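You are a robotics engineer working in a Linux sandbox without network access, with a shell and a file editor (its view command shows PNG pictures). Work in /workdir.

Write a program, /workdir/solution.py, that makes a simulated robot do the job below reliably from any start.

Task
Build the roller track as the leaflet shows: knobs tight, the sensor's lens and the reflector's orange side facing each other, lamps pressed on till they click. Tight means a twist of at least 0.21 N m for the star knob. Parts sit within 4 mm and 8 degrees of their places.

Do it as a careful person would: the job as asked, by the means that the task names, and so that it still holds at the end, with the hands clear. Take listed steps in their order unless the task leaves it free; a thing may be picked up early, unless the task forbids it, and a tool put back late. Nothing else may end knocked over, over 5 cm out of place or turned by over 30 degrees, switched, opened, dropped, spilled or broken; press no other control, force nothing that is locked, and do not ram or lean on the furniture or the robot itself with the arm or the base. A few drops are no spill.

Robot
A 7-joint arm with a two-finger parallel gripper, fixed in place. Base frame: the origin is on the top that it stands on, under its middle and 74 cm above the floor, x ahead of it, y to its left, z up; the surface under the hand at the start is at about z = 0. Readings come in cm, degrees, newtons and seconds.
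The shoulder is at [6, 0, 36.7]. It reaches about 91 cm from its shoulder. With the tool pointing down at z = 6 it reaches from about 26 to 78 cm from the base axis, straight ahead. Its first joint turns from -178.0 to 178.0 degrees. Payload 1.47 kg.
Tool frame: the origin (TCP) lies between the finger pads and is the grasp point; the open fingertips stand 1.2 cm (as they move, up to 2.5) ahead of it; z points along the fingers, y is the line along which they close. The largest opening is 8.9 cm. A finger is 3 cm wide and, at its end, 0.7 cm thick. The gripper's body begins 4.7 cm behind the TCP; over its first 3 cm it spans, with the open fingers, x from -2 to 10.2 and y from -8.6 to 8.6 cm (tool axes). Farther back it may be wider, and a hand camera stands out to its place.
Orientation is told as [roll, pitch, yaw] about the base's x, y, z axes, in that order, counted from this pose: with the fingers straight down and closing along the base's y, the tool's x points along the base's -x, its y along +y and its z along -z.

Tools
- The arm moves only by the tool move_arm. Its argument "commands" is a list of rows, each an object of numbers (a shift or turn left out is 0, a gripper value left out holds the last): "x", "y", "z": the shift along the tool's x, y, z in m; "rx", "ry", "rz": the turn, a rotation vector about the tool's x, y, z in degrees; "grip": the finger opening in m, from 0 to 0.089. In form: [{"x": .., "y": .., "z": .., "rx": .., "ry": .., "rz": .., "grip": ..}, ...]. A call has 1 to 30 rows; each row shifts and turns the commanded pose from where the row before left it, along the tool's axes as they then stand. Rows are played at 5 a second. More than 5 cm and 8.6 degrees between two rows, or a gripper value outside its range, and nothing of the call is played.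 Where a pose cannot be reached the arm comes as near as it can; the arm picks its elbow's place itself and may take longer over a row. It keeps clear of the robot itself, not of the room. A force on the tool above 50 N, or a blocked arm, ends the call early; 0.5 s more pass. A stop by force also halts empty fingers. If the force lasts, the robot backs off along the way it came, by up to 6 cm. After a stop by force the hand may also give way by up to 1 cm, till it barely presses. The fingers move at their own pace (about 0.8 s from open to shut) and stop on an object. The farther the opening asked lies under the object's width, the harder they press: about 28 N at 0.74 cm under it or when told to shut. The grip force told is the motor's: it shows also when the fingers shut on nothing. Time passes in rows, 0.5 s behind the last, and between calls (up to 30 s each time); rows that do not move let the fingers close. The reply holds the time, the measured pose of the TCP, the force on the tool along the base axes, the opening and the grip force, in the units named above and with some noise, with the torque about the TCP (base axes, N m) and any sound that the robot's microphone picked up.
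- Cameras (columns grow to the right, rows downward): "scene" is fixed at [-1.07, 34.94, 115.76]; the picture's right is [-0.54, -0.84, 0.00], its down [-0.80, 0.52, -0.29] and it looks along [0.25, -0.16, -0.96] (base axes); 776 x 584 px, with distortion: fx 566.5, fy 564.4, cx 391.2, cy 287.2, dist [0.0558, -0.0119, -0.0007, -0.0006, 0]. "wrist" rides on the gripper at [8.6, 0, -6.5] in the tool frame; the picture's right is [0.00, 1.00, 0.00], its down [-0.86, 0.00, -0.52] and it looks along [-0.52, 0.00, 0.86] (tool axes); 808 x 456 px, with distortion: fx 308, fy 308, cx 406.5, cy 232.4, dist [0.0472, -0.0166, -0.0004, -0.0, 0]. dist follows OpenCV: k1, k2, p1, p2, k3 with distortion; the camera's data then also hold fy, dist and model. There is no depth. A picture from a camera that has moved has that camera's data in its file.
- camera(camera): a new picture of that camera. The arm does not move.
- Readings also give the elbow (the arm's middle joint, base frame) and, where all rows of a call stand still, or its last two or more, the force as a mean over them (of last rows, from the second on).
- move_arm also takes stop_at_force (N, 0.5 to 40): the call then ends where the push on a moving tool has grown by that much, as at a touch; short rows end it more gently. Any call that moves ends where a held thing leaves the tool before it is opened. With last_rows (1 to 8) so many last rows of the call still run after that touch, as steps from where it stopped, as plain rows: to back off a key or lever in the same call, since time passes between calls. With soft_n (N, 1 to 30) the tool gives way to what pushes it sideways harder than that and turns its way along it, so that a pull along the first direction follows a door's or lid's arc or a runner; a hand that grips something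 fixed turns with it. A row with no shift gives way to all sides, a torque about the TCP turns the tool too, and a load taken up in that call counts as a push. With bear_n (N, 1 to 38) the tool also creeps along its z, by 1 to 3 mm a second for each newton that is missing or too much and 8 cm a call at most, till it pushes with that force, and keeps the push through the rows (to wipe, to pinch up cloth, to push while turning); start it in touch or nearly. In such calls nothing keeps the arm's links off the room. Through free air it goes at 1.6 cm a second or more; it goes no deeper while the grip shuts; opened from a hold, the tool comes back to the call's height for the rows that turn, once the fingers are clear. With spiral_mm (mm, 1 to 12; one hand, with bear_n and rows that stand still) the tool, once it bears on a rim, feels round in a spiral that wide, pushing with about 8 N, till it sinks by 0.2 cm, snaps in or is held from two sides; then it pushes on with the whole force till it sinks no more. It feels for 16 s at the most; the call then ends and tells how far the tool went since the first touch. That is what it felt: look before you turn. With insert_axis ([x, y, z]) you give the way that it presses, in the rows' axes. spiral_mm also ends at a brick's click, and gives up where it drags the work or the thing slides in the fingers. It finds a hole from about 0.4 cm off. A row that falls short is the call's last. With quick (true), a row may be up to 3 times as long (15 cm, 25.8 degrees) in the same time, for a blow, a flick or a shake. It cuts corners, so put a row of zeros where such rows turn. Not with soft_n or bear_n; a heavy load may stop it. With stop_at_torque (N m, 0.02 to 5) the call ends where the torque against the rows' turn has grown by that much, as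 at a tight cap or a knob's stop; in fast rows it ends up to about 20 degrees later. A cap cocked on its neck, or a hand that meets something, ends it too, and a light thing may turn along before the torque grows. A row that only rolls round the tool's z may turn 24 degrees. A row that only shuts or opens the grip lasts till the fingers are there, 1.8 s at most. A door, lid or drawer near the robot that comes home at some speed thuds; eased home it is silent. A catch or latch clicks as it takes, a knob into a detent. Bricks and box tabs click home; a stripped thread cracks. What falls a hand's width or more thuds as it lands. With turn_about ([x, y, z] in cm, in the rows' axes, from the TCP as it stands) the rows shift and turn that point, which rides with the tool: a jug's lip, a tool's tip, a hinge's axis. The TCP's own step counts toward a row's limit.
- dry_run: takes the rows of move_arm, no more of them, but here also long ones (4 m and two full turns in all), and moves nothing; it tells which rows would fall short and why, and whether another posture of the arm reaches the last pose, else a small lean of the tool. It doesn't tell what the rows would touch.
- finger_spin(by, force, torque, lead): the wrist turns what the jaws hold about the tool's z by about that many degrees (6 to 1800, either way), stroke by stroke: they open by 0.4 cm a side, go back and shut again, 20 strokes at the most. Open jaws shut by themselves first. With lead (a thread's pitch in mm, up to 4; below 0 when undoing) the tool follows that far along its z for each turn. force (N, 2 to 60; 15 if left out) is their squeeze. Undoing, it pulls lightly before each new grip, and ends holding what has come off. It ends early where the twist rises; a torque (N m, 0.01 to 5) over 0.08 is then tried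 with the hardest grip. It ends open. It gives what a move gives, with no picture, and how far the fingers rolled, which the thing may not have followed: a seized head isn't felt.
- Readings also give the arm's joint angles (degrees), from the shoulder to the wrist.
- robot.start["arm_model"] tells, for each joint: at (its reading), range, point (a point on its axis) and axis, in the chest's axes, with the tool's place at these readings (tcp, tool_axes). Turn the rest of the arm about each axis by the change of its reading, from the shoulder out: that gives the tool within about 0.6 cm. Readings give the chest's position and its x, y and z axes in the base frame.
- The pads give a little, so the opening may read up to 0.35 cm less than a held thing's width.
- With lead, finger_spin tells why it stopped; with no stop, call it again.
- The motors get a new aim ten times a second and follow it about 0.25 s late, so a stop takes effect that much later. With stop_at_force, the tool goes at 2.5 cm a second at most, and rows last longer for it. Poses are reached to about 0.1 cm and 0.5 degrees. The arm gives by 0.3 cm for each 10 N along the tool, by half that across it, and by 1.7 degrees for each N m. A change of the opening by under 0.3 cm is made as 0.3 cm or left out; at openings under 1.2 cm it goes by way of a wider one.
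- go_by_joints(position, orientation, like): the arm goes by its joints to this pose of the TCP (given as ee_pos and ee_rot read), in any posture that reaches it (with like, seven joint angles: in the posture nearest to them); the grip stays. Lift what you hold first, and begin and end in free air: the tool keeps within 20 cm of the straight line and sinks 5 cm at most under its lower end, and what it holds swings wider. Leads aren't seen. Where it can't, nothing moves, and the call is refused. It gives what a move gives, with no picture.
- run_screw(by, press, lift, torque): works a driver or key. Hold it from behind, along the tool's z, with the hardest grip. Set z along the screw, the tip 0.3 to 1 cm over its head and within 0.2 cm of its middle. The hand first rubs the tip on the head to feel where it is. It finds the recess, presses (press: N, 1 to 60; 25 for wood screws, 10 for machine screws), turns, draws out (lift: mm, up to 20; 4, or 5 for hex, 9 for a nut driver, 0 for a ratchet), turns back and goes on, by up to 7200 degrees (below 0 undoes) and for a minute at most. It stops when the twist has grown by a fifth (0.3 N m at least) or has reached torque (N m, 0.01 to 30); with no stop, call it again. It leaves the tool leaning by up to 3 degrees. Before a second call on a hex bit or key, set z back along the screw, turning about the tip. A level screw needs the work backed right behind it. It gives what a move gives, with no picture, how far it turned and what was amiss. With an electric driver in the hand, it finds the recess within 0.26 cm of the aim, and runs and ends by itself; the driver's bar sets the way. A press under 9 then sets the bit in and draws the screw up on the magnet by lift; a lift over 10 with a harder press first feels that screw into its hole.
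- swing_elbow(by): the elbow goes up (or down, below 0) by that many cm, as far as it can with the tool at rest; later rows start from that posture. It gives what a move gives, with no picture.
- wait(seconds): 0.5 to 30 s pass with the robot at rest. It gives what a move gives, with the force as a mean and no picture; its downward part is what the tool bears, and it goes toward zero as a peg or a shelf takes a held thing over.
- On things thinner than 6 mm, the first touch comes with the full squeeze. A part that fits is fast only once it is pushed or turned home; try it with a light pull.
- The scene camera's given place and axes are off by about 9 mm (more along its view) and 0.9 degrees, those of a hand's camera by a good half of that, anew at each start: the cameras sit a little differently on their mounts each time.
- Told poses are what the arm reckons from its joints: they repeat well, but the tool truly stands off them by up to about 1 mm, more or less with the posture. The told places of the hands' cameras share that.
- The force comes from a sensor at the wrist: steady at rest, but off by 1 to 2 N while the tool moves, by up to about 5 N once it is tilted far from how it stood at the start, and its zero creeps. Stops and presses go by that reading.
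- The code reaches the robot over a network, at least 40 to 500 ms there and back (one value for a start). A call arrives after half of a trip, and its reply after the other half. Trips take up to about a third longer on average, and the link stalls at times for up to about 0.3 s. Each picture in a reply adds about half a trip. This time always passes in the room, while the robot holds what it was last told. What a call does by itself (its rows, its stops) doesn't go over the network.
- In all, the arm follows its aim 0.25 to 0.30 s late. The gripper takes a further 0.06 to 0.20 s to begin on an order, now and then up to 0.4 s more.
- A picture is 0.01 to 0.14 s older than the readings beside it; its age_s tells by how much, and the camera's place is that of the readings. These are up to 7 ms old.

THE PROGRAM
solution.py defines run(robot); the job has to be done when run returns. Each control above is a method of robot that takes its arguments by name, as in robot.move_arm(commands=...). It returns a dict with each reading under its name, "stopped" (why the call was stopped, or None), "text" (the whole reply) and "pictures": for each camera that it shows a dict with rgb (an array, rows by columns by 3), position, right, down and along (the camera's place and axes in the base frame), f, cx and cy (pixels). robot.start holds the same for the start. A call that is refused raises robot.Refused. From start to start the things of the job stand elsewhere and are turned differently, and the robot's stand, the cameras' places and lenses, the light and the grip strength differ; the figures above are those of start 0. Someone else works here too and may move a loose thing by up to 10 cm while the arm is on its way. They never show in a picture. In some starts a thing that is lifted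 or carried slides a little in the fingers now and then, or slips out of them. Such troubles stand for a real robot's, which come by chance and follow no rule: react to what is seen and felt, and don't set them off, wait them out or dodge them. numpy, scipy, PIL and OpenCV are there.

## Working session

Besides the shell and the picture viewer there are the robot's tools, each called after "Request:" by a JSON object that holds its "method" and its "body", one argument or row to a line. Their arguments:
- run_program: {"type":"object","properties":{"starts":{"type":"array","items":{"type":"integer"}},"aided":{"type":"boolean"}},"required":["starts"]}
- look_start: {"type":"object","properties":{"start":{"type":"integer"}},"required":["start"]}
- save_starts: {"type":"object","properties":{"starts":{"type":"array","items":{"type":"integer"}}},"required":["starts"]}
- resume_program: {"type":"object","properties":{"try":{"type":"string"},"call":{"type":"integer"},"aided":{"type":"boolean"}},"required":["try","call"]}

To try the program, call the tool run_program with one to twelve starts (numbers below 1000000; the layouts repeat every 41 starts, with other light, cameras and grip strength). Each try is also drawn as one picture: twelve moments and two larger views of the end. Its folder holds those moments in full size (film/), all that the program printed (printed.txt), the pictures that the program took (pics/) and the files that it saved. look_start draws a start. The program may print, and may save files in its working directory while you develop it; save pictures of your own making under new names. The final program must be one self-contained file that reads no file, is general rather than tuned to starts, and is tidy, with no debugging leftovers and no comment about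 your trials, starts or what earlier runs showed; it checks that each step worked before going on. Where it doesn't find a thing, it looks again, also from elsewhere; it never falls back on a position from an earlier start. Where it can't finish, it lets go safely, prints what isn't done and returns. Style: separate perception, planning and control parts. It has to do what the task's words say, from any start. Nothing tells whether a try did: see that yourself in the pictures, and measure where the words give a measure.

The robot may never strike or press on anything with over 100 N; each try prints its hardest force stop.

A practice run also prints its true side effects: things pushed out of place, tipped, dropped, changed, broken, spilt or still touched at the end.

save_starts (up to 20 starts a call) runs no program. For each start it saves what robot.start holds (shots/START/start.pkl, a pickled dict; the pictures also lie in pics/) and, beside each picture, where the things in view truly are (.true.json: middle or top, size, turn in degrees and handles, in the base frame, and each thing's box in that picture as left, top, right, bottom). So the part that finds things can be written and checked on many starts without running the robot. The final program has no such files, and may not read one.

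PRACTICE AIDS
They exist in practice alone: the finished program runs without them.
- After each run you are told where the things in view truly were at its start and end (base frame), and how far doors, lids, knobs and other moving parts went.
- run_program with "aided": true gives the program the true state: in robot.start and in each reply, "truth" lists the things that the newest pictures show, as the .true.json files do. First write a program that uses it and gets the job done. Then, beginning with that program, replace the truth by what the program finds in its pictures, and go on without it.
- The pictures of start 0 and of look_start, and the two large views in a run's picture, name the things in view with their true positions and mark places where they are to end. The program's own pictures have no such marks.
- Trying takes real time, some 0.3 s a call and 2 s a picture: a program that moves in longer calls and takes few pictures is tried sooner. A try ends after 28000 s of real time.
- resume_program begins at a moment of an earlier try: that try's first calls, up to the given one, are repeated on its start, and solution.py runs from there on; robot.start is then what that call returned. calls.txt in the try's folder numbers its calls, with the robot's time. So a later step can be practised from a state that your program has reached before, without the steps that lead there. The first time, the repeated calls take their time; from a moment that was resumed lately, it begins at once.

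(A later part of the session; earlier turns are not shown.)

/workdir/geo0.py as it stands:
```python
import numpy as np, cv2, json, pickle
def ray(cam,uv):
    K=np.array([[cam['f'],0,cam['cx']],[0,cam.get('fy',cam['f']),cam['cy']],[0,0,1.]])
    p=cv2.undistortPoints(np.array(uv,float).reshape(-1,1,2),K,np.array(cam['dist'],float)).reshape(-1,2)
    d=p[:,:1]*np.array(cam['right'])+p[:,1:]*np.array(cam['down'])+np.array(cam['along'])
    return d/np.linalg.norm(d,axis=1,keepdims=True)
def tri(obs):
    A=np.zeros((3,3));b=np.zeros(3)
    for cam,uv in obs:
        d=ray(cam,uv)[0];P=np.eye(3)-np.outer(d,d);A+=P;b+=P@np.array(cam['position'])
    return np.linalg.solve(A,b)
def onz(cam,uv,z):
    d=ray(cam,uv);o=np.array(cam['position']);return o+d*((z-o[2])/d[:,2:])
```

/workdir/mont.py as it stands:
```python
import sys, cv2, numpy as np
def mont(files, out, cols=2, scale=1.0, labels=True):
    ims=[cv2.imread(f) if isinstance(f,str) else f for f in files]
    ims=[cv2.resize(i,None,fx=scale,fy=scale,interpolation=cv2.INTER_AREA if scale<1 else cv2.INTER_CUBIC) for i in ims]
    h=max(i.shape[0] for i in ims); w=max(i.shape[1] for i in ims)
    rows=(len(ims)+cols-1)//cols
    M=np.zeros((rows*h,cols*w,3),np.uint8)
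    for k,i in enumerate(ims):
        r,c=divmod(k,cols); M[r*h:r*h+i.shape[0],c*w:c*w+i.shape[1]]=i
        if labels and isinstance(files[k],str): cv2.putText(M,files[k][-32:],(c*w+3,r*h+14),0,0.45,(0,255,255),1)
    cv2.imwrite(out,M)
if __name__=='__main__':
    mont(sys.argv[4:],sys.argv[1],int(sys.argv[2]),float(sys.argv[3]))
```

View /workdir/v/a.png

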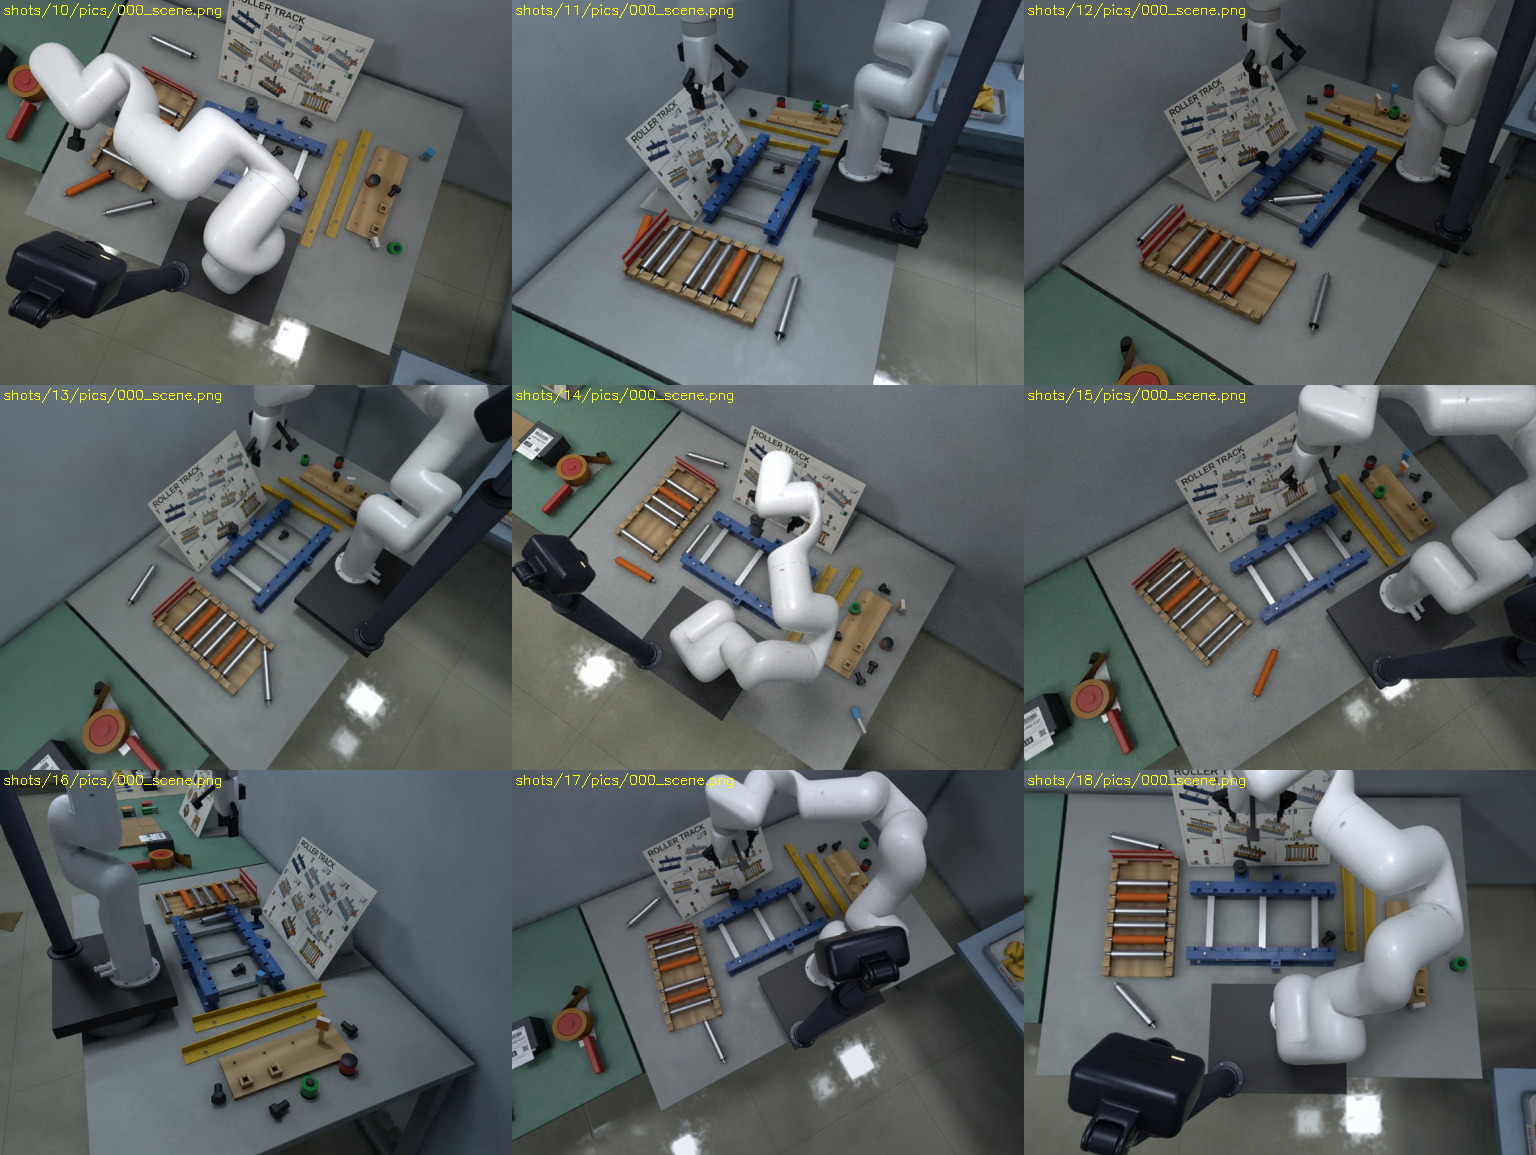

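```bash
cd /workdir; cat > ex.py <<'E'
import numpy as np, cv2, pickle, os
from scipy.spatial.transform import Rotation as Rot
R0=np.diag([-1.,1,-1])
def ori(r,p,y): return Rot.from_euler('xyz',[r,p,y],degrees=True).as_matrix()@R0
def rpy(R): return Rot.from_matrix(R@R0.T).as_euler('xyz',degrees=True)
class A:
    def __init__(s,robot):
        s.r=robot; s.last=robot.start; s.sync(); s.n=0
    def sync(s):
        s.p=np.array(s.last['ee_pos'],float); s.R=ori(*s.last['ee_rot'])
    def rows(s,p,R,step=4.5,ang=8.0):
        p=np.array(p,float)
        rv=Rot.from_matrix(s.R.T@R).as_rotvec(degrees=True)
        n=int(max(1,np.ceil(np.linalg.norm(p-s.p)/step),np.ceil(np.linalg.norm(rv)/ang)))
        rows=[];Rc=s.R
        for i in range(n):
            d=Rc.T@(p-s.p)/n/100
            rows.append(dict(x=d[0],y=d[1],z=d[2],rx=rv[0]/n,ry=rv[1]/n,rz=rv[2]/n))
            Rc=Rc@Rot.from_rotvec(rv/n,degrees=True).as_matrix()
        return [{k:float(v) for k,v in r.items()} for r in rows]
    def go(s,p,R=None,grip=None,step=4.5,ang=8.0,**kw):
        if R is None: R=s.R
        rows=s.rows(p,R,step,ang)
        if grip is not None: rows[0]['grip']=grip/100
        for i in range(0,len(rows),30):
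            s.last=s.r.move_arm(commands=rows[i:i+30],**kw)
            if s.last['stopped']: break
        s.p=np.array(p,float);s.R=R
        print('go',np.round(p,2),np.round(rpy(R),1),'->',s.last['ee_pos'],s.last['ee_rot'],s.last['stopped'],s.last['wrist_force'],s.last['joint angles'],list(s.last['pictures']))
        if s.last['stopped']: s.sync()
        return s.last
    def grip(s,w):
        s.last=s.r.move_arm(commands=[dict(grip=w/100)])
        print('grip',w,s.last['width'],s.last['gripper_force'])
    def snap(s,cam='wrist'):
        r=s.r.camera(camera=cam)
        return r['pictures'][cam]
CAM=np.array([8.6,0,-6.5]);CAL=np.array([-0.52,0,0.854])
def lookpose(target,dist,R):
    return np.array(target)-R@CAL*dist-R@CAM
E
cat > solution.py <<'E'
import sys, os
print(os.getcwd(), __file__)
sys.path.insert(0,'/workdir')
from ex import *
def run(robot):
    a=A(robot)
    print([m for m in dir(robot) if m[0]!='_'])
    R=ori(0,-32,0)
    o=np.array([54,34.5,0.]);u=np.array([0,-1.,0]);v=np.array([0.45,0,0.893])
    r=a.go(lookpose(o+21*u+16*v,26,R),R)
    print(r['text']); print(r.keys())
    a.snap()
    for vv in (22,14,7):
        us=(6,16,26,36) if vv!=14 else (36,26,16,6)
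        for uu in us:
            a.go(lookpose(o+uu*u+(vv+1.5)*v,15.5,R),R)
            a.snap()
    a.go([35,10,35],ori(0,0,0))
    a.snap('scene')
E
```

```text
(no output)
```

Request:
{"method": "run_program", "body": {
  "starts": [0],
  "aided": true
}}

```text
start 0: the program ran to its end; ended at 19 s after 28 calls; force stops 0; side effects: none; picture: runs/004_start0/film.png
truly, at the start (base frame, cm): steel roller middle [21.5, 42.9, 1.2], turned 27.0 degrees; steel roller middle [32.1, 51.7, 2.4], turned -5.0 degrees; steel roller middle [40.5, 51.0, 2.4], turned -5.0 degrees; steel roller middle [44.7, 50.6, 2.4], turned -5.0 degrees; steel roller middle [53.0, 49.8, 2.4], turned -5.0 degrees; steel roller middle [57.2, 49.5, 2.4], turned -5.0 degrees; brake roller middle [36.3, 51.3, 2.4], turned -5.0 degrees; brake roller middle [48.8, 50.2, 2.4], turned -5.0 degrees; end stop middle [60.6, 49.2, 4.3], turned -5.0 degrees; guide rail middle [35.5, -11.7, 1.2], turned 0.0 degrees; guide rail middle [34.1, -18.2, 1.2], turned 1.0 degrees; parcel sensor middle [20.2, -33.4, 5.2], turned -61.0 degrees; reflector middle [28.4, -28.3, 5.2], turned 174.0 degrees; star knob middle [38.9, -31.0, 2.7], turned -119.0 degrees; star knob middle [14.6, -25.6, 2.7], turned 64.0 degrees; star knob middle [57.5, -13.9, 1.5], turned -133.0 degrees
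truly, at the end (base frame, cm): steel roller middle [21.5, 42.9, 1.2], turned 27.0 degrees; steel roller middle [32.1, 51.7, 2.4], turned -5.0 degrees; steel roller middle [40.5, 51.0, 2.4], turned -5.0 degrees; steel roller middle [44.7, 50.6, 2.4], turned -5.0 degrees; steel roller middle [53.0, 49.8, 2.4], turned -5.0 degrees; steel roller middle [57.2, 49.5, 2.4], turned -5.0 degrees; brake roller middle [36.3, 51.3, 2.4], turned -5.0 degrees; brake roller middle [48.8, 50.2, 2.4], turned -5.0 degrees; end stop middle [60.6, 49.2, 4.3], turned -5.0 degrees; guide rail middle [35.5, -11.7, 1.2], turned 0.0 degrees; guide rail middle [34.1, -18.2, 1.2], turned 1.0 degrees; parcel sensor middle [20.2, -33.4, 5.2], turned -61.0 degrees; reflector middle [28.4, -28.3, 5.2], turned 174.0 degrees; star knob middle [38.9, -31.0, 2.7], turned -119.0 degrees; star knob middle [14.6, -25.6, 2.7], turned 64.0 degrees; star knob middle [57.5, -13.9, 1.5], turned -133.0 degrees
28.8, -71.4, 147.4, -80.4, 34.5, -99.5]
elbow: [10.9, -12.71, 63.21]
joints allow a turn about the tool's z of: [280.0, -70.0]
chest position: [-0.01, 0.01, 36.7]
chest axes: [[1.0, 0.0, 0.0], [0.0, 1.0, 0.0], [0.0, 0.0, 1.0]]
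dict_keys(['stopped', 'text', 't', 'ee_pos', 'ee_rot', 'wrist_force', 'moment', 'width', 'gripper_force', 'joint angles', 'elbow', "joints allow a turn about the tool's z of", 'chest position', 'chest axes', 'truth', 'pictures'])
go [61.46 28.5  26.98] [  0. -32.   0.] -> [61.48, 28.49, 26.87] [0.0, -31.9, -0.1] None [0.2, 0.1, 0.1] [154.7, -36.9, -114.1, 109.2, -75.8, 48.2, -100.5] []
go [61.46 18.5  26.98] [  0. -32.   0.] -> [61.42, 18.49, 27.0] [0.1, -32.1, 0.0] None [0.2, 0.4, -0.2] [134.1, -30.5, -108.4, 120.2, -74.0, 37.7, -107.5] []
go [61.46  8.5  26.98] [  0. -32.   0.] -> [61.43, 8.42, 26.92] [0.1, -32.0, -0.1] None [0.5, 0.2, -0.2] [115.0, -28.0, -103.8, 126.5, -71.4, 29.2, -118.6] []
go [61.46 -1.5  26.98] [  0. -32.   0.] -> [61.45, -1.46, 27.0] [0.2, -32.1, 0.0] None [0.1, 0.1, -0.1] [99.4, -32.2, -100.5, 128.2, -70.2, 26.3, -132.2] []
go [57.86 -1.5  19.84] [  0. -32.   0.] -> [57.85, -1.48, 19.79] [0.2, -32.1, -0.1] None [0.6, 0.0, 0.4] [106.4, -30.6, -114.3, 133.5, -90.7, 17.4, -113.5] []
go [57.86  8.5  19.84] [  0. -32.   0.] -> [57.86, 8.51, 19.85] [0.1, -32.0, -0.2] None [0.6, -0.2, 0.5] [119.7, -31.0, -112.1, 132.2, -92.1, 26.1, -100.2] []
go [57.86 18.5  19.84] [  0. -32.   0.] -> [57.9, 18.4, 19.75] [0.1, -31.9, -0.2] None [0.9, 0.0, -0.2] [136.6, -35.4, -112.9, 126.7, -91.0, 36.9, -91.9] []
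go [57.86 28.5  19.84] [  0. -32.   0.] -> [57.91, 28.45, 19.73] [0.0, -31.9, -0.1] None [0.5, 0.2, -0.5] [155.1, -41.8, -115.8, 116.5, -89.1, 47.4, -87.5] []
go [54.71 28.5  13.59] [  0. -32.   0.] -> [54.73, 28.44, 13.52] [0.1, -31.9, -0.1] None [0.3, 0.4, -0.2] [158.4, -45.8, -120.5, 120.9, -100.2, 47.0, -76.1] []
go [54.71 18.5  13.59] [  0. -32.   0.] -> [54.67, 18.5, 13.56] [0.2, -31.9, 0.0] None [-0.1, 0.4, -0.2] [142.6, -38.3, -120.9, 130.4, -105.2, 35.9, -77.8] []
go [54.71  8.5  13.59] [  0. -32.   0.] -> [54.69, 8.53, 13.51] [0.2, -31.9, 0.0] None [0.1, 0.3, -0.1] [128.4, -33.4, -123.5, 134.7, -111.7, 24.6, -81.5] []
go [54.71 -1.5  13.59] [  0. -32.   0.] -> [54.72, -1.53, 13.51] [0.2, -32.0, 0.0] None [0.2, 0.3, -0.4] [116.9, -32.2, -128.3, 133.9, -116.8, 14.2, -88.9] []
go [35 10 35] [0. 0. 0.] -> [34.95, 9.99, 34.88] [0.1, -0.1, 0.0] None [0.5, 0.0, -0.1] [68.2, -45.0, -38.6, 142.2, -26.8, 77.2, -134.9] []
```

```bash
cd /workdir; ls runs/004_start0 runs/004_start0/pics; head -30 runs/004_start0/printed.txt; cat runs/004_start0/calls.txt | head -8
python3 - <<'E'
import cv2,json,glob,numpy as np
from geo0 import *
fs=sorted(glob.glob('runs/004_start0/pics/*wrist.png'))
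print(fs)
im=cv2.imread(fs[1])[::-1,::-1]
cv2.imwrite('v/a.png',cv2.resize(im,None,fx=2,fy=2,interpolation=cv2.INTER_CUBIC))
E
```

```text
runs/004_start0:
calls.txt
film
film.png
pics
printed.txt
solution.py

runs/004_start0/pics:
000_scene.json
000_scene.png
000_wrist.json
000_wrist.png
002_wrist.json
002_wrist.png
004_wrist.json
004_wrist.png
006_wrist.json
006_wrist.png
009_wrist.json
009_wrist.png
011_wrist.json
011_wrist.png
013_wrist.json
013_wrist.png
015_wrist.json
015_wrist.png
017_wrist.json
017_wrist.png
020_wrist.json
020_wrist.png
022_wrist.json
022_wrist.png
024_wrist.json
024_wrist.png
026_wrist.json
026_wrist.png
029_wrist.json
029_wrist.png
031_scene.json
031_scene.png
/workdir/runs/004_start0 solution.py
['Refused', 'start']
go [48.71 13.5  25.  ] [  0. -32.   0.] -> [48.73, 13.41, 24.99] [-0.3, -31.6, -0.2] None [0.2, 0.2, -0.1] [89.6, -28.8, -71.4, 147.4, -80.4, 34.5, -99.5] []
t: 1.4
ee_pos: [48.73, 13.41, 24.99]
ee_rot: [-0.3, -31.6, -0.2]
wrist_force: [0.2, 0.2, -0.1]
moment: [-0.05, 0.03, -0.01]
width: 8.88
gripper_force: 0.1
joint angles: [89.6, -28.8, -71.4, 147.4, -80.4, 34.5, -99.5]
elbow: [10.9, -12.71, 63.21]
joints allow a turn about the tool's z of: [280.0, -70.0]
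chest position: [-0.01, 0.01, 36.7]
chest axes: [[1.0, 0.0, 0.0], [0.0, 1.0, 0.0], [0.0, 0.0, 1.0]]
dict_keys(['stopped', 'text', 't', 'ee_pos', 'ee_rot', 'wrist_force', 'moment', 'width', 'gripper_force', 'joint angles', 'elbow', "joints allow a turn about the tool's z of", 'chest position', 'chest axes', 'truth', 'pictures'])
go [61.46 28.5  26.98] [  0. -32.   0.] -> [61.48, 28.49, 26.87] [0.0, -31.9, -0.1] None [0.2, 0.1, 0.1] [154.7, -36.9, -114.1, 109.2, -75.8, 48.2, -100.5] []
go [61.46 18.5  26.98] [  0. -32.   0.] -> [61.42, 18.49, 27.0] [0.1, -32.1, 0.0] None [0.2, 0.4, -0.2] [134.1, -30.5, -108.4, 120.2, -74.0, 37.7, -107.5] []
go [61.46  8.5  26.98] [  0. -32.   0.] -> [61.43, 8.42, 26.92] [0.1, -32.0, -0.1] None [0.5, 0.2, -0.2] [115.0, -28.0, -103.8, 126.5, -71.4, 29.2, -118.6] []
go [61.46 -1.5  26.98] [  0. -32.   0.] -> [61.45, -1.46, 27.0] [0.2, -32.1, 0.0] None [0.1, 0.1, -0.1] [99.4, -32.2, -100.5, 128.2, -70.2, 26.3, -132.2] []
go [57.86 -1.5  19.84] [  0. -32.   0.] -> [57.85, -1.48, 19.79] [0.2, -32.1, -0.1] None [0.6, 0.0, 0.4] [106.4, -30.6, -114.3, 133.5, -90.7, 17.4, -113.5] []
go [57.86  8.5  19.84] [  0. -32.   0.] -> [57.86, 8.51, 19.85] [0.1, -32.0, -0.2] None [0.6, -0.2, 0.5] [119.7, -31.0, -112.1, 132.2, -92.1, 26.1, -100.2] []
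go [57.86 18.5  19.84] [  0. -32.   0.] -> [57.9, 18.4, 19.75] [0.1, -31.9, -0.2] None [0.9, 0.0, -0.2] [136.6, -35.4, -112.9, 126.7, -91.0, 36.9, -91.9] []
go [57.86 28.5  19.84] [  0. -32.   0.] -> [57.91, 28.45, 19.73] [0.0, -31.9, -0.1] None [0.5, 0.2, -0.5] [155.1, -41.8, -115.8, 116.5, -89.1, 47.4, -87.5] []
go [54.71 28.5  13.59] [  0. -32.   0.] -> [54.73, 28.44, 13.52] [0.1, -31.9, -0.1] None [0.3, 0.4, -0.2] [158.4, -45.8, -120.5, 120.9, -100.2, 47.0, -76.1] []
go [54.71 18.5  13.59] [  0. -32.   0.] -> [54.67, 18.5, 13.56] [0.2, -31.9, 0.0] None [-0.1, 0.4, -0.2] [142.6, -38.3, -120.9, 130.4, -105.2, 35.9, -77.8] []
go [54.71  8.5  13.59] [  0. -32.   0.] -> [54.69, 8.53, 13.51] [0.2, -31.9, 0.0] None [0.1, 0.3, -0.1] [128.4, -33.4, -123.5, 134.7, -111.7, 24.6, -81.5] []
go [54.71 -1.5  13.59] [  0. -32.   0.] -> [54.72, -1.53, 13.51] [0.2, -32.0, 0.0] None [0.2, 0.3, -0.4] [116.9, -32.2, -128.3, 133.9, -116.8, 14.2, -88.9] []
go [35 10 35] [0. 0. 0.] -> [34.95, 9.99, 34.88] [0.1, -0.1, 0.0] None [0.5, 0.0, -0.1] [68.2, -45.0, -38.6, 142.2, -26.8, 77.2, -134.9] []
1 1.4 s move_arm
2 1.4 s camera
3 3.1 s move_arm
4 3.1 s camera
5 4.3 s move_arm
6 4.4 s camera
7 5.8 s move_arm
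8 5.8 s camera
['runs/004_start0/pics/000_wrist.png', 'runs/004_start0/pics/002_wrist.png', 'runs/004_start0/pics/004_wrist.png', 'runs/004_start0/pics/006_wrist.png', 'runs/004_start0/pics/009_wrist.png', 'runs/004_start0/pics/011_wrist.png', 'runs/004_start0/pics/013_wrist.png', 'runs/004_start0/pics/015_wrist.png', 'runs/004_start0/pics/017_wrist.png', 'runs/004_start0/pics/020_wrist.png', 'runs/004_start0/pics/022_wrist.png', 'runs/004_start0/pics/024_wrist.png', 'runs/004_start0/pics/026_wrist.png', 'runs/004_start0/pics/029_wrist.png']
```

View /workdir/v/a.png

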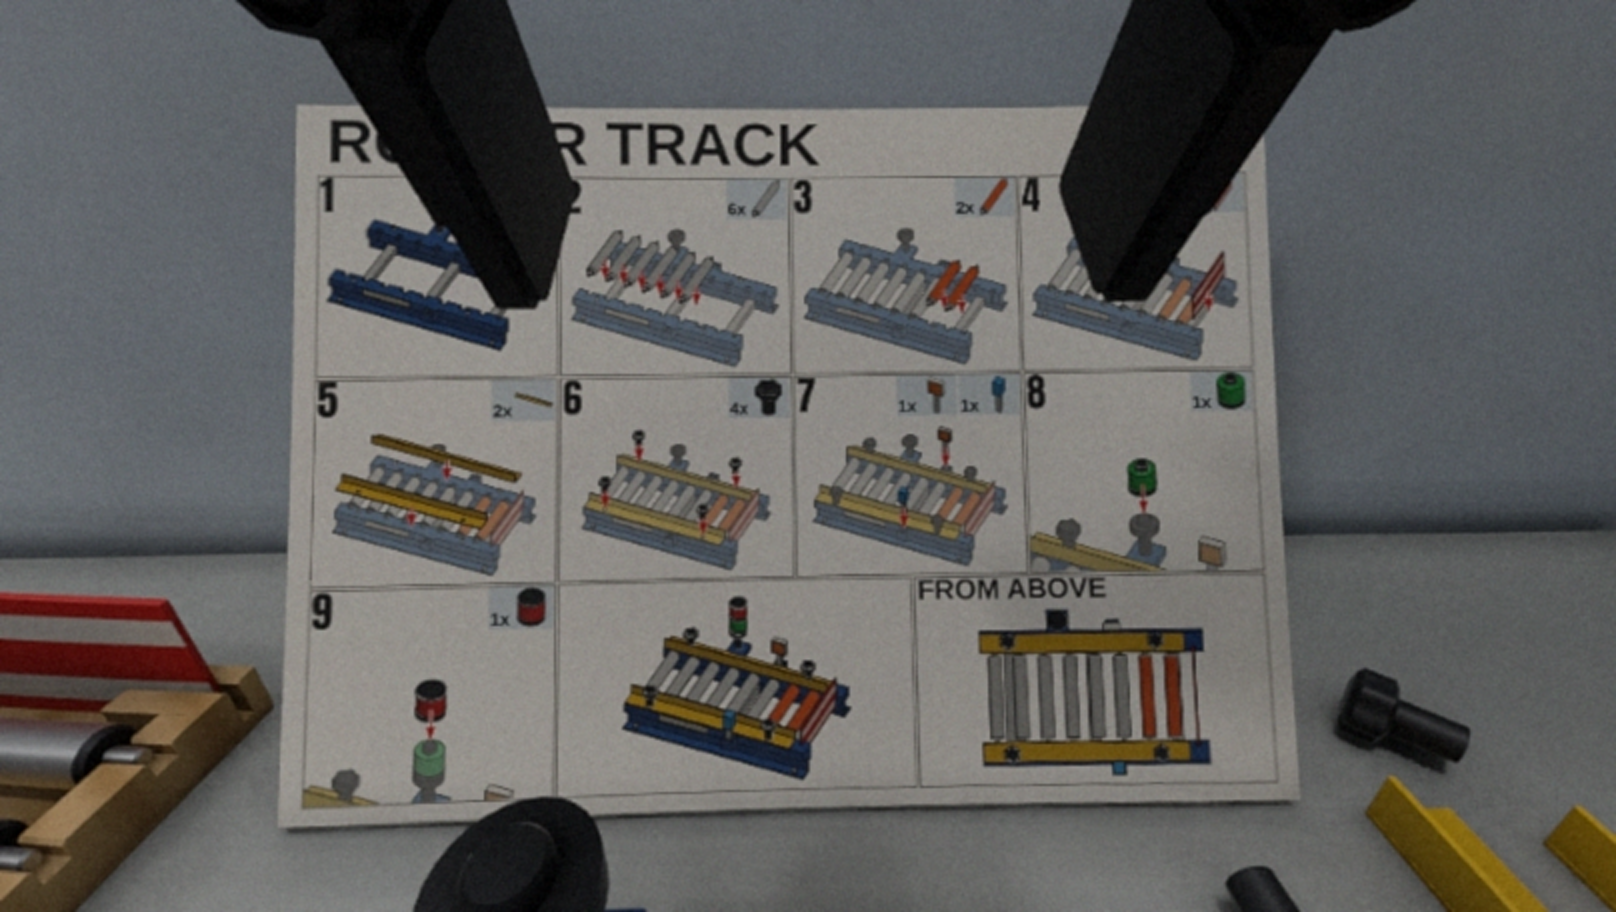

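```bash
cd /workdir; python3 - <<'E'
import cv2,json,glob,numpy as np
from mont import mont
fs=sorted(glob.glob('runs/004_start0/pics/*wrist.png'))[2:]
ims=[cv2.convertScaleAbs(cv2.imread(f)[::-1,::-1][130:400,250:560],alpha=1.5) for f in fs]
mont([ims[i] for i in (0,1,2,3,7,6)],'v/a.png',3,1.8)
mont([ims[i] for i in (5,4,8,9,10,11)],'v/b.png',3,1.8)
E
```

```text
(no output)
```

View /workdir/v/a.png

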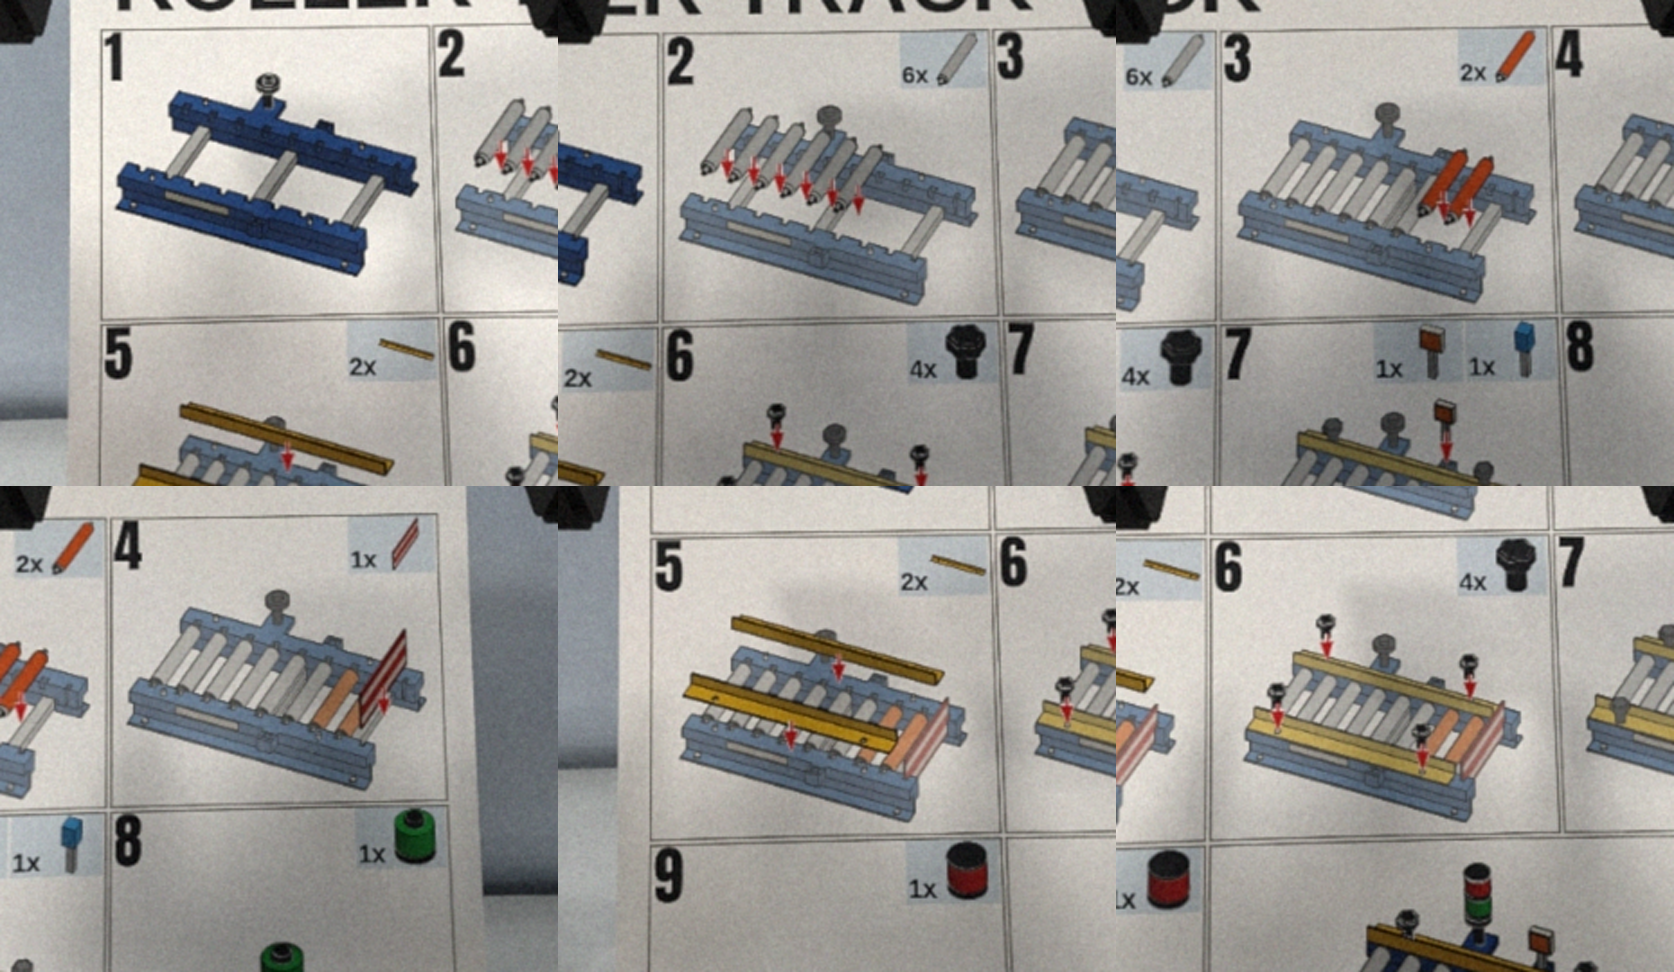

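View /workdir/v/b.png

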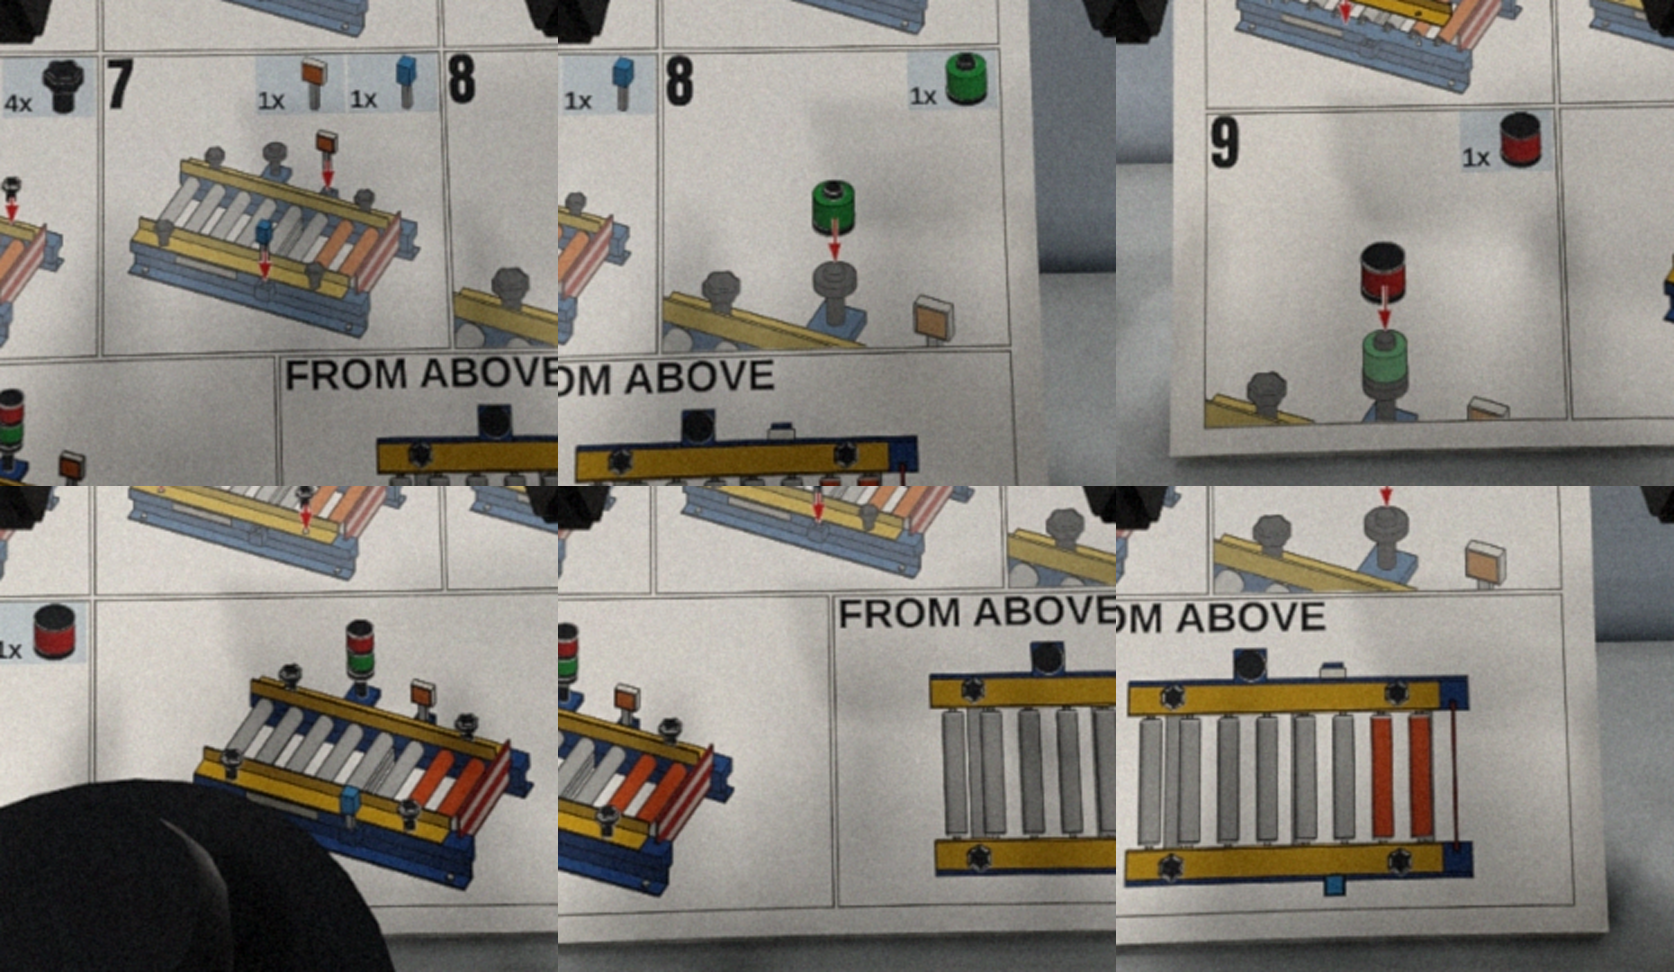

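```bash
cd /workdir; python3 - <<'E'
import pickle, json, numpy as np
for s in range(30):
    d=pickle.load(open(f'shots/{s}/start.pkl','rb'))
    w=d['pictures']['wrist'];c=d['pictures']['scene']
    t=json.load(open(f'shots/{s}/pics/000_scene.true.json'))['things']
    es=[x for x in t if x['name']=='end stop'][0]
    odd=[(x['name'][:6],x['tilt'],x['foot_top_z'][0]) for x in t if (x['name'] in('parcel sensor','reflector','end stop','guide rail') and x['tilt']!=0) or (x['name']=='star knob' and x['tilt']!=90)]
    print(s,d['ee_pos'],round(d['ee_rot'][2]),d['chest position'][2],w['rgb'].shape[:2],w['f'],c['rgb'].shape[:2],c['position'],es['centre'],es['yaw'],len(t),odd)
E
cat > solution.py <<'E'
import sys, os
sys.path.insert(0,'/workdir')
from ex import *
def run(robot):
    a=A(robot)
    def view(t,d,yaw,pitch):
        R=ori(0,pitch,yaw)
        p=lookpose(t,d,R)
        a.go(p,R); a.snap()
    r=robot.go_by_joints(position=[40,10,35],orientation=[0,0,0],like=[15,-20,0,60,0,80,15]); a.last=r; a.sync(); print(r['text'])
    view([36,13,4],40,0,0)
    view([36,13,4],36,0,25)
    for y in (28,13,-2):
        view([45,y,5],19,0,10)
    for y in (-2,13,28):
        view([27,y,5],19,0,30)
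    view([36,25,4],24,70,0)
    view([45,20,8],20,80,-15)
    view([36,13,4],36,90,10)
    view([36,13,4],36,-60,10)
    view([36,0,4],24,-70,0)
    view([45,5,5],19,-80,-10)
    view([27,5,5],19,-80,-10)
    view([36,13,4],40,0,10)
    view([48,-15,1],20,0,10)
    view([36,-30,2],19,-30,10)
    view([26,-32,3],22,-50,10)
    view([24,-32,4],20,-110,-10)
    view([24,-32,4],20,-10,0)
    view([22,-15,1],22,-50,30)
    view([36,-15,1],36,-50,20)
    a.go([40,10,35],ori(0,0,0))
    view([55,50,3],24,30,0)
    view([58,42,3],18,70,0)
    view([40,50,3],26,50,20)
    view([24,44,2],22,60,20)
    a.go([40,10,35],ori(0,0,0))
E
```

```text
0 [45.69, 7.65, 39.84] 0 36.7 (456, 808) 308.0 (584, 776) [ -1.07  34.94 115.76] [60.6, 49.2, 4.3] -5.0 16 []
1 [37.66, 18.54, 37.79] 0 36.73 (456, 808) 308.0 (584, 776) [ 3.26 72.19 98.08] [52.6, 46.1, 4.3] 3.0 16 [('parcel', 90, 0.0)]
2 [18.28, 35.48, 36.57] 0 36.7 (456, 808) 308.0 (584, 776) [  2.53 -13.01 123.61] [54.5, 44.6, 4.3] 3.0 16 []
3 [42.14, 22.95, 33.65] 0 36.69 (456, 808) 308.0 (584, 776) [ -1.43 -14.34 119.76] [49.0, 41.6, 4.3] 3.0 16 []
4 [35.63, 18.07, 38.68] 0 36.7 (456, 808) 308.0 (584, 776) [-20.    11.69 154.65] [63.5, 0.5, 4.3] -45.0 16 []
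5 [46.24, -1.96, 33.04] 0 36.71 (456, 808) 308.0 (584, 776) [ -4.61 -55.91  94.24] [62.0, 51.1, 4.3] 2.0 16 []
6 [24.59, 35.4, 38.44] 0 36.7 (456, 808) 308.0 (584, 776) [  1.74  26.91 126.28] [59.7, 52.6, 4.3] 2.0 16 []
7 [45.35, 28.2, 33.1] 0 36.7 (456, 808) 308.0 (584, 776) [ 5.85 71.59 96.34] [52.9, 42.2, 4.3] 2.0 16 []
8 [44.17, 13.87, 31.1] 0 36.71 (456, 808) 308.0 (584, 776) [ -1.2   79.66 100.59] [52.2, 55.7, 4.3] -2.0 16 []
9 [32.73, 40.6, 39.31] 0 36.7 (456, 808) 308.0 (584, 776) [-11.89 -14.16 155.09] [49.2, 50.9, 4.3] 12.0 16 []
10 [20.66, 41.96, 35.28] 0 36.71 (456, 808) 308.0 (584, 776) [  2.56  -1.44 127.07] [45.0, 43.3, 4.3] -7.0 16 []
11 [43.93, 17.82, 35.4] 0 36.7 (456, 808) 308.0 (584, 776) [-1.79 84.17 77.63] [51.8, 43.5, 4.3] 0.0 16 []
12 [43.42, 20.6, 39.73] 0 36.69 (456, 808) 308.0 (584, 776) [-22.45 112.61 107.89] [54.6, 54.4, 4.3] 4.0 16 [('star k', 180, 0.3)]
13 [45.83, -1.02, 33.18] 0 36.7 (456, 808) 308.0 (584, 776) [ -5.04  64.07 106.94] [44.4, 45.6, 4.3] 1.0 16 []
14 [39.09, 2.54, 37.39] 0 36.69 (456, 808) 308.0 (584, 776) [ -9.79 -28.07 154.04] [52.3, 45.6, 4.3] -2.0 16 [('parcel', 90, 0.0), ('star k', 75, -1.0)]
15 [43.03, 11.03, 33.97] 0 36.71 (456, 808) 308.0 (584, 776) [  2.33  44.37 117.58] [55.3, 60.4, 4.3] 13.0 16 []
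16 [43.35, 31.15, 32.69] 0 36.71 (456, 808) 308.0 (584, 776) [  5.71 -82.43  74.21] [54.8, 44.9, 4.3] 0.0 16 []
17 [46.9, 13.44, 30.98] 0 36.7 (456, 808) 308.0 (584, 776) [-12.41  33.14 120.49] [45.0, 42.0, 4.3] -9.0 16 []
18 [47.65, 9.18, 35.43] 0 36.7 (456, 808) 308.0 (584, 776) [ -3.65   3.25 124.87] [51.8, 43.5, 4.3] 0.0 16 []
19 [27.58, 40.3, 35.83] 0 36.7 (456, 808) 308.0 (584, 776) [-4.5  87.12 74.9 ] [51.8, 43.5, 4.3] 0.0 16 [('parcel', 90, 0.0)]
20 [40.37, 9.27, 33.35] 0 36.7 (456, 808) 308.0 (584, 776) [-18.75  19.61 148.28] [52.7, 37.8, 4.3] 3.0 16 []
21 [47.19, -1.24, 33.23] 0 36.71 (456, 808) 308.0 (584, 776) [ -2.89  19.57 118.65] [51.8, 48.5, 4.3] 0.0 16 []
22 [43.89, 24.23, 30.15] 0 36.7 (456, 808) 308.0 (584, 776) [-23.29  55.74  98.71] [52.1, 42.0, 4.3] 5.0 16 [('star k', 76, -1.3)]
23 [43.16, 26.19, 34.56] 0 36.68 (456, 808) 308.0 (584, 776) [-16.08 -20.99 155.31] [43.1, 40.8, 4.3] -2.0 16 [('reflec', 90, 0.0)]
24 [48.28, -22.33, 37.33] 0 36.69 (456, 808) 308.0 (584, 776) [ -8.87  27.09 116.37] [42.7, 43.6, 4.3] 6.0 16 []
25 [28.42, 33.53, 38.72] 0 36.7 (456, 808) 308.0 (584, 776) [-14.56  78.61  91.37] [51.8, 48.5, 4.3] 0.0 16 []
26 [44.31, 13.46, 32.91] 0 36.7 (456, 808) 308.0 (584, 776) [-44.77 122.84 151.49] [55.9, 59.1, 4.3] 13.0 16 []
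27 [35.94, 31.91, 30.66] 0 36.69 (456, 808) 308.0 (584, 776) [-14.03  -8.69 150.05] [51.0, 48.9, 4.3] 5.0 16 []
28 [46.33, 23.85, 30.35] 0 36.69 (456, 808) 308.0 (584, 776) [-11.19  76.79 129.41] [60.8, 45.3, 4.3] -2.0 16 [('parcel', 90, 0.0)]
29 [41.46, 20.57, 35.38] 0 36.7 (456, 808) 308.0 (584, 776) [ -6.71  38.48 117.41] [51.7, 54.0, 4.3] 2.0 16 []
```

Request:
{"method": "run_program", "body": {
  "starts": [0],
  "aided": true
}}

```text
start 0: the program ran to its end; ended at 65 s after 57 calls; force stops 0; side effects: none; picture: runs/005_start0/film.png
truly, at the start (base frame, cm): steel roller middle [21.5, 42.9, 1.2], turned 27.0 degrees; steel roller middle [32.1, 51.7, 2.4], turned -5.0 degrees; steel roller middle [40.5, 51.0, 2.4], turned -5.0 degrees; steel roller middle [44.7, 50.6, 2.4], turned -5.0 degrees; steel roller middle [53.0, 49.8, 2.4], turned -5.0 degrees; steel roller middle [57.2, 49.5, 2.4], turned -5.0 degrees; brake roller middle [36.3, 51.3, 2.4], turned -5.0 degrees; brake roller middle [48.8, 50.2, 2.4], turned -5.0 degrees; end stop middle [60.6, 49.2, 4.3], turned -5.0 degrees; guide rail middle [35.5, -11.7, 1.2], turned 0.0 degrees; guide rail middle [34.1, -18.2, 1.2], turned 1.0 degrees; parcel sensor middle [20.2, -33.4, 5.2], turned -61.0 degrees; reflector middle [28.4, -28.3, 5.2], turned 174.0 degrees; star knob middle [38.9, -31.0, 2.7], turned -119.0 degrees; star knob middle [14.6, -25.6, 2.7], turned 64.0 degrees; star knob middle [57.5, -13.9, 1.5], turned -133.0 degrees
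truly, at the end (base frame, cm): steel roller middle [21.5, 42.9, 1.2], turned 27.0 degrees; steel roller middle [32.1, 51.7, 2.4], turned -5.0 degrees; steel roller middle [40.5, 51.0, 2.4], turned -5.0 degrees; steel roller middle [44.7, 50.6, 2.4], turned -5.0 degrees; steel roller middle [53.0, 49.8, 2.4], turned -5.0 degrees; steel roller middle [57.2, 49.5, 2.4], turned -5.0 degrees; brake roller middle [36.3, 51.3, 2.4], turned -5.0 degrees; brake roller middle [48.8, 50.2, 2.4], turned -5.0 degrees; end stop middle [60.6, 49.2, 4.3], turned -5.0 degrees; guide rail middle [35.5, -11.7, 1.2], turned 0.0 degrees; guide rail middle [34.1, -18.2, 1.2], turned 1.0 degrees; parcel sensor middle [20.2, -33.4, 5.2], turned -61.0 degrees; reflector middle [28.4, -28.3, 5.2], turned 174.0 degrees; star knob middle [38.9, -31.0, 2.7], turned -119.0 degrees; star knob middle [14.6, -25.6, 2.7], turned 64.0 degrees; star knob middle [57.5, -13.9, 1.5], turned -133.0 degrees
.7, 175.3] []
go [44.49  7.9  14.36] [  0. -10. -80.] -> [34.22, 14.68, 28.28] [-0.3, 8.9, -41.7] None [0.0, 0.3, -0.1] [-93.2, -115.7, 46.5, 136.6, 75.4, 146.7, 175.4] []
go [26.49  7.9  14.36] [  0. -10. -80.] -> [25.13, 7.29, 28.91] [-0.2, 9.0, -41.7] None [0.1, 0.2, -0.2] [-80.3, -107.5, 45.8, 153.0, 52.9, 133.4, 162.5] []
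go [28.79 13.   33.36] [ 0. 10.  0.] -> [28.62, 8.55, 48.41] [19.3, 12.9, 42.2] None [0.2, 0.4, -0.2] [-73.5, -53.3, 44.4, 111.4, 28.7, 130.5, 106.1] []
go [ 48.06 -15.    11.73] [ 0. 10.  0.] -> [54.54, 4.18, 17.83] [19.5, 13.1, 42.1] None [0.1, -0.3, -0.3] [-126.8, -61.8, 105.9, 94.1, 54.9, 96.3, 107.9] []
go [ 36.37 -30.21  11.8 ] [  0.  10. -30.] -> [54.32, -14.52, 13.79] [15.6, 21.8, 12.6] None [0.4, 0.5, -0.3] [-152.7, -71.3, 107.1, 84.1, 57.1, 99.6, 119.5] []
go [ 25.57 -31.49  15.59] [ -0.  10. -50.] -> [47.5, -23.1, 17.65] [10.1, 26.5, -8.8] None [-0.2, 0.3, -0.1] [-158.7, -70.2, 100.8, 89.8, 53.9, 103.4, 125.9] []
go [ 25.23 -28.61  14.11] [   0.  -10. -110.] -> [45.28, -20.81, 17.27] [-9.9, 6.0, -71.5] None [0.1, 0.1, -0.2] [-137.9, -90.7, 81.7, 115.4, 76.7, 103.2, 175.6] []
go [ 22.23 -31.69  14.58] [  0.   0. -10.] -> [44.81, -25.12, 16.85] [17.6, 6.5, 29.3] None [-0.5, 0.9, -0.4] [-152.9, -78.3, 90.4, 104.0, 67.8, 102.1, 74.4] []
go [ 24.37 -17.82  13.06] [  0.  30. -50.] -> [38.1, -13.02, 19.64] [12.7, 46.1, -4.0] None [0.0, 0.5, -0.6] [-141.2, -87.0, 88.1, 101.8, 50.2, 124.3, 114.2] []
go [ 35.22 -14.07  27.24] [  0.  20. -50.] -> [47.77, -6.45, 33.67] [11.0, 36.0, -6.3] None [0.3, 0.4, -0.4] [-143.3, -72.9, 77.4, 80.6, 53.8, 137.9, 130.7] []
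go [40 10 35] [0. 0. 0.] -> [39.51, 12.98, 48.31] [18.3, 3.6, 38.8] None [-0.1, 0.7, -0.3] [-99.9, -63.4, 50.7, 97.3, 54.7, 139.0, 105.5] []
go [51.64 48.06 17.  ] [ 0.  0. 30.] -> [22.17, 52.61, 42.62] [18.0, -6.3, 67.3] None [0.0, 0.4, 0.0] [-66.7, -79.1, 53.9, 87.8, 100.9, 133.5, 144.5] []
go [57.74 41.29 11.87] [ 0.  0. 70.] -> [29.47, 52.5, 35.3] [10.0, -16.4, 106.8] None [0.1, 0.3, 0.2] [-74.6, -86.4, 58.6, 89.3, 106.9, 130.6, 98.1] []
go [40.48 50.57 19.44] [ 0. 20. 50.] -> [12.61, 47.06, 46.49] [14.7, 7.4, 91.6] None [0.1, -0.1, -0.1] [-69.3, -80.1, 38.9, 74.4, 97.9, 158.0, 126.3] []
go [24.77 45.33 14.52] [ 0. 20. 60.] -> [9.24, 42.89, 44.72] [13.8, 6.9, 94.9] None [-0.1, 0.4, -0.1] [-66.8, -90.7, 29.1, 88.0, 92.5, 166.2, 112.2] []
go [40 10 35] [0. 0. 0.] -> [44.13, 17.74, 51.67] [18.4, 5.8, 32.4] None [0.5, 0.4, -0.4] [-113.2, -63.8, 50.4, 78.1, 72.4, 149.4, 123.8] []
```

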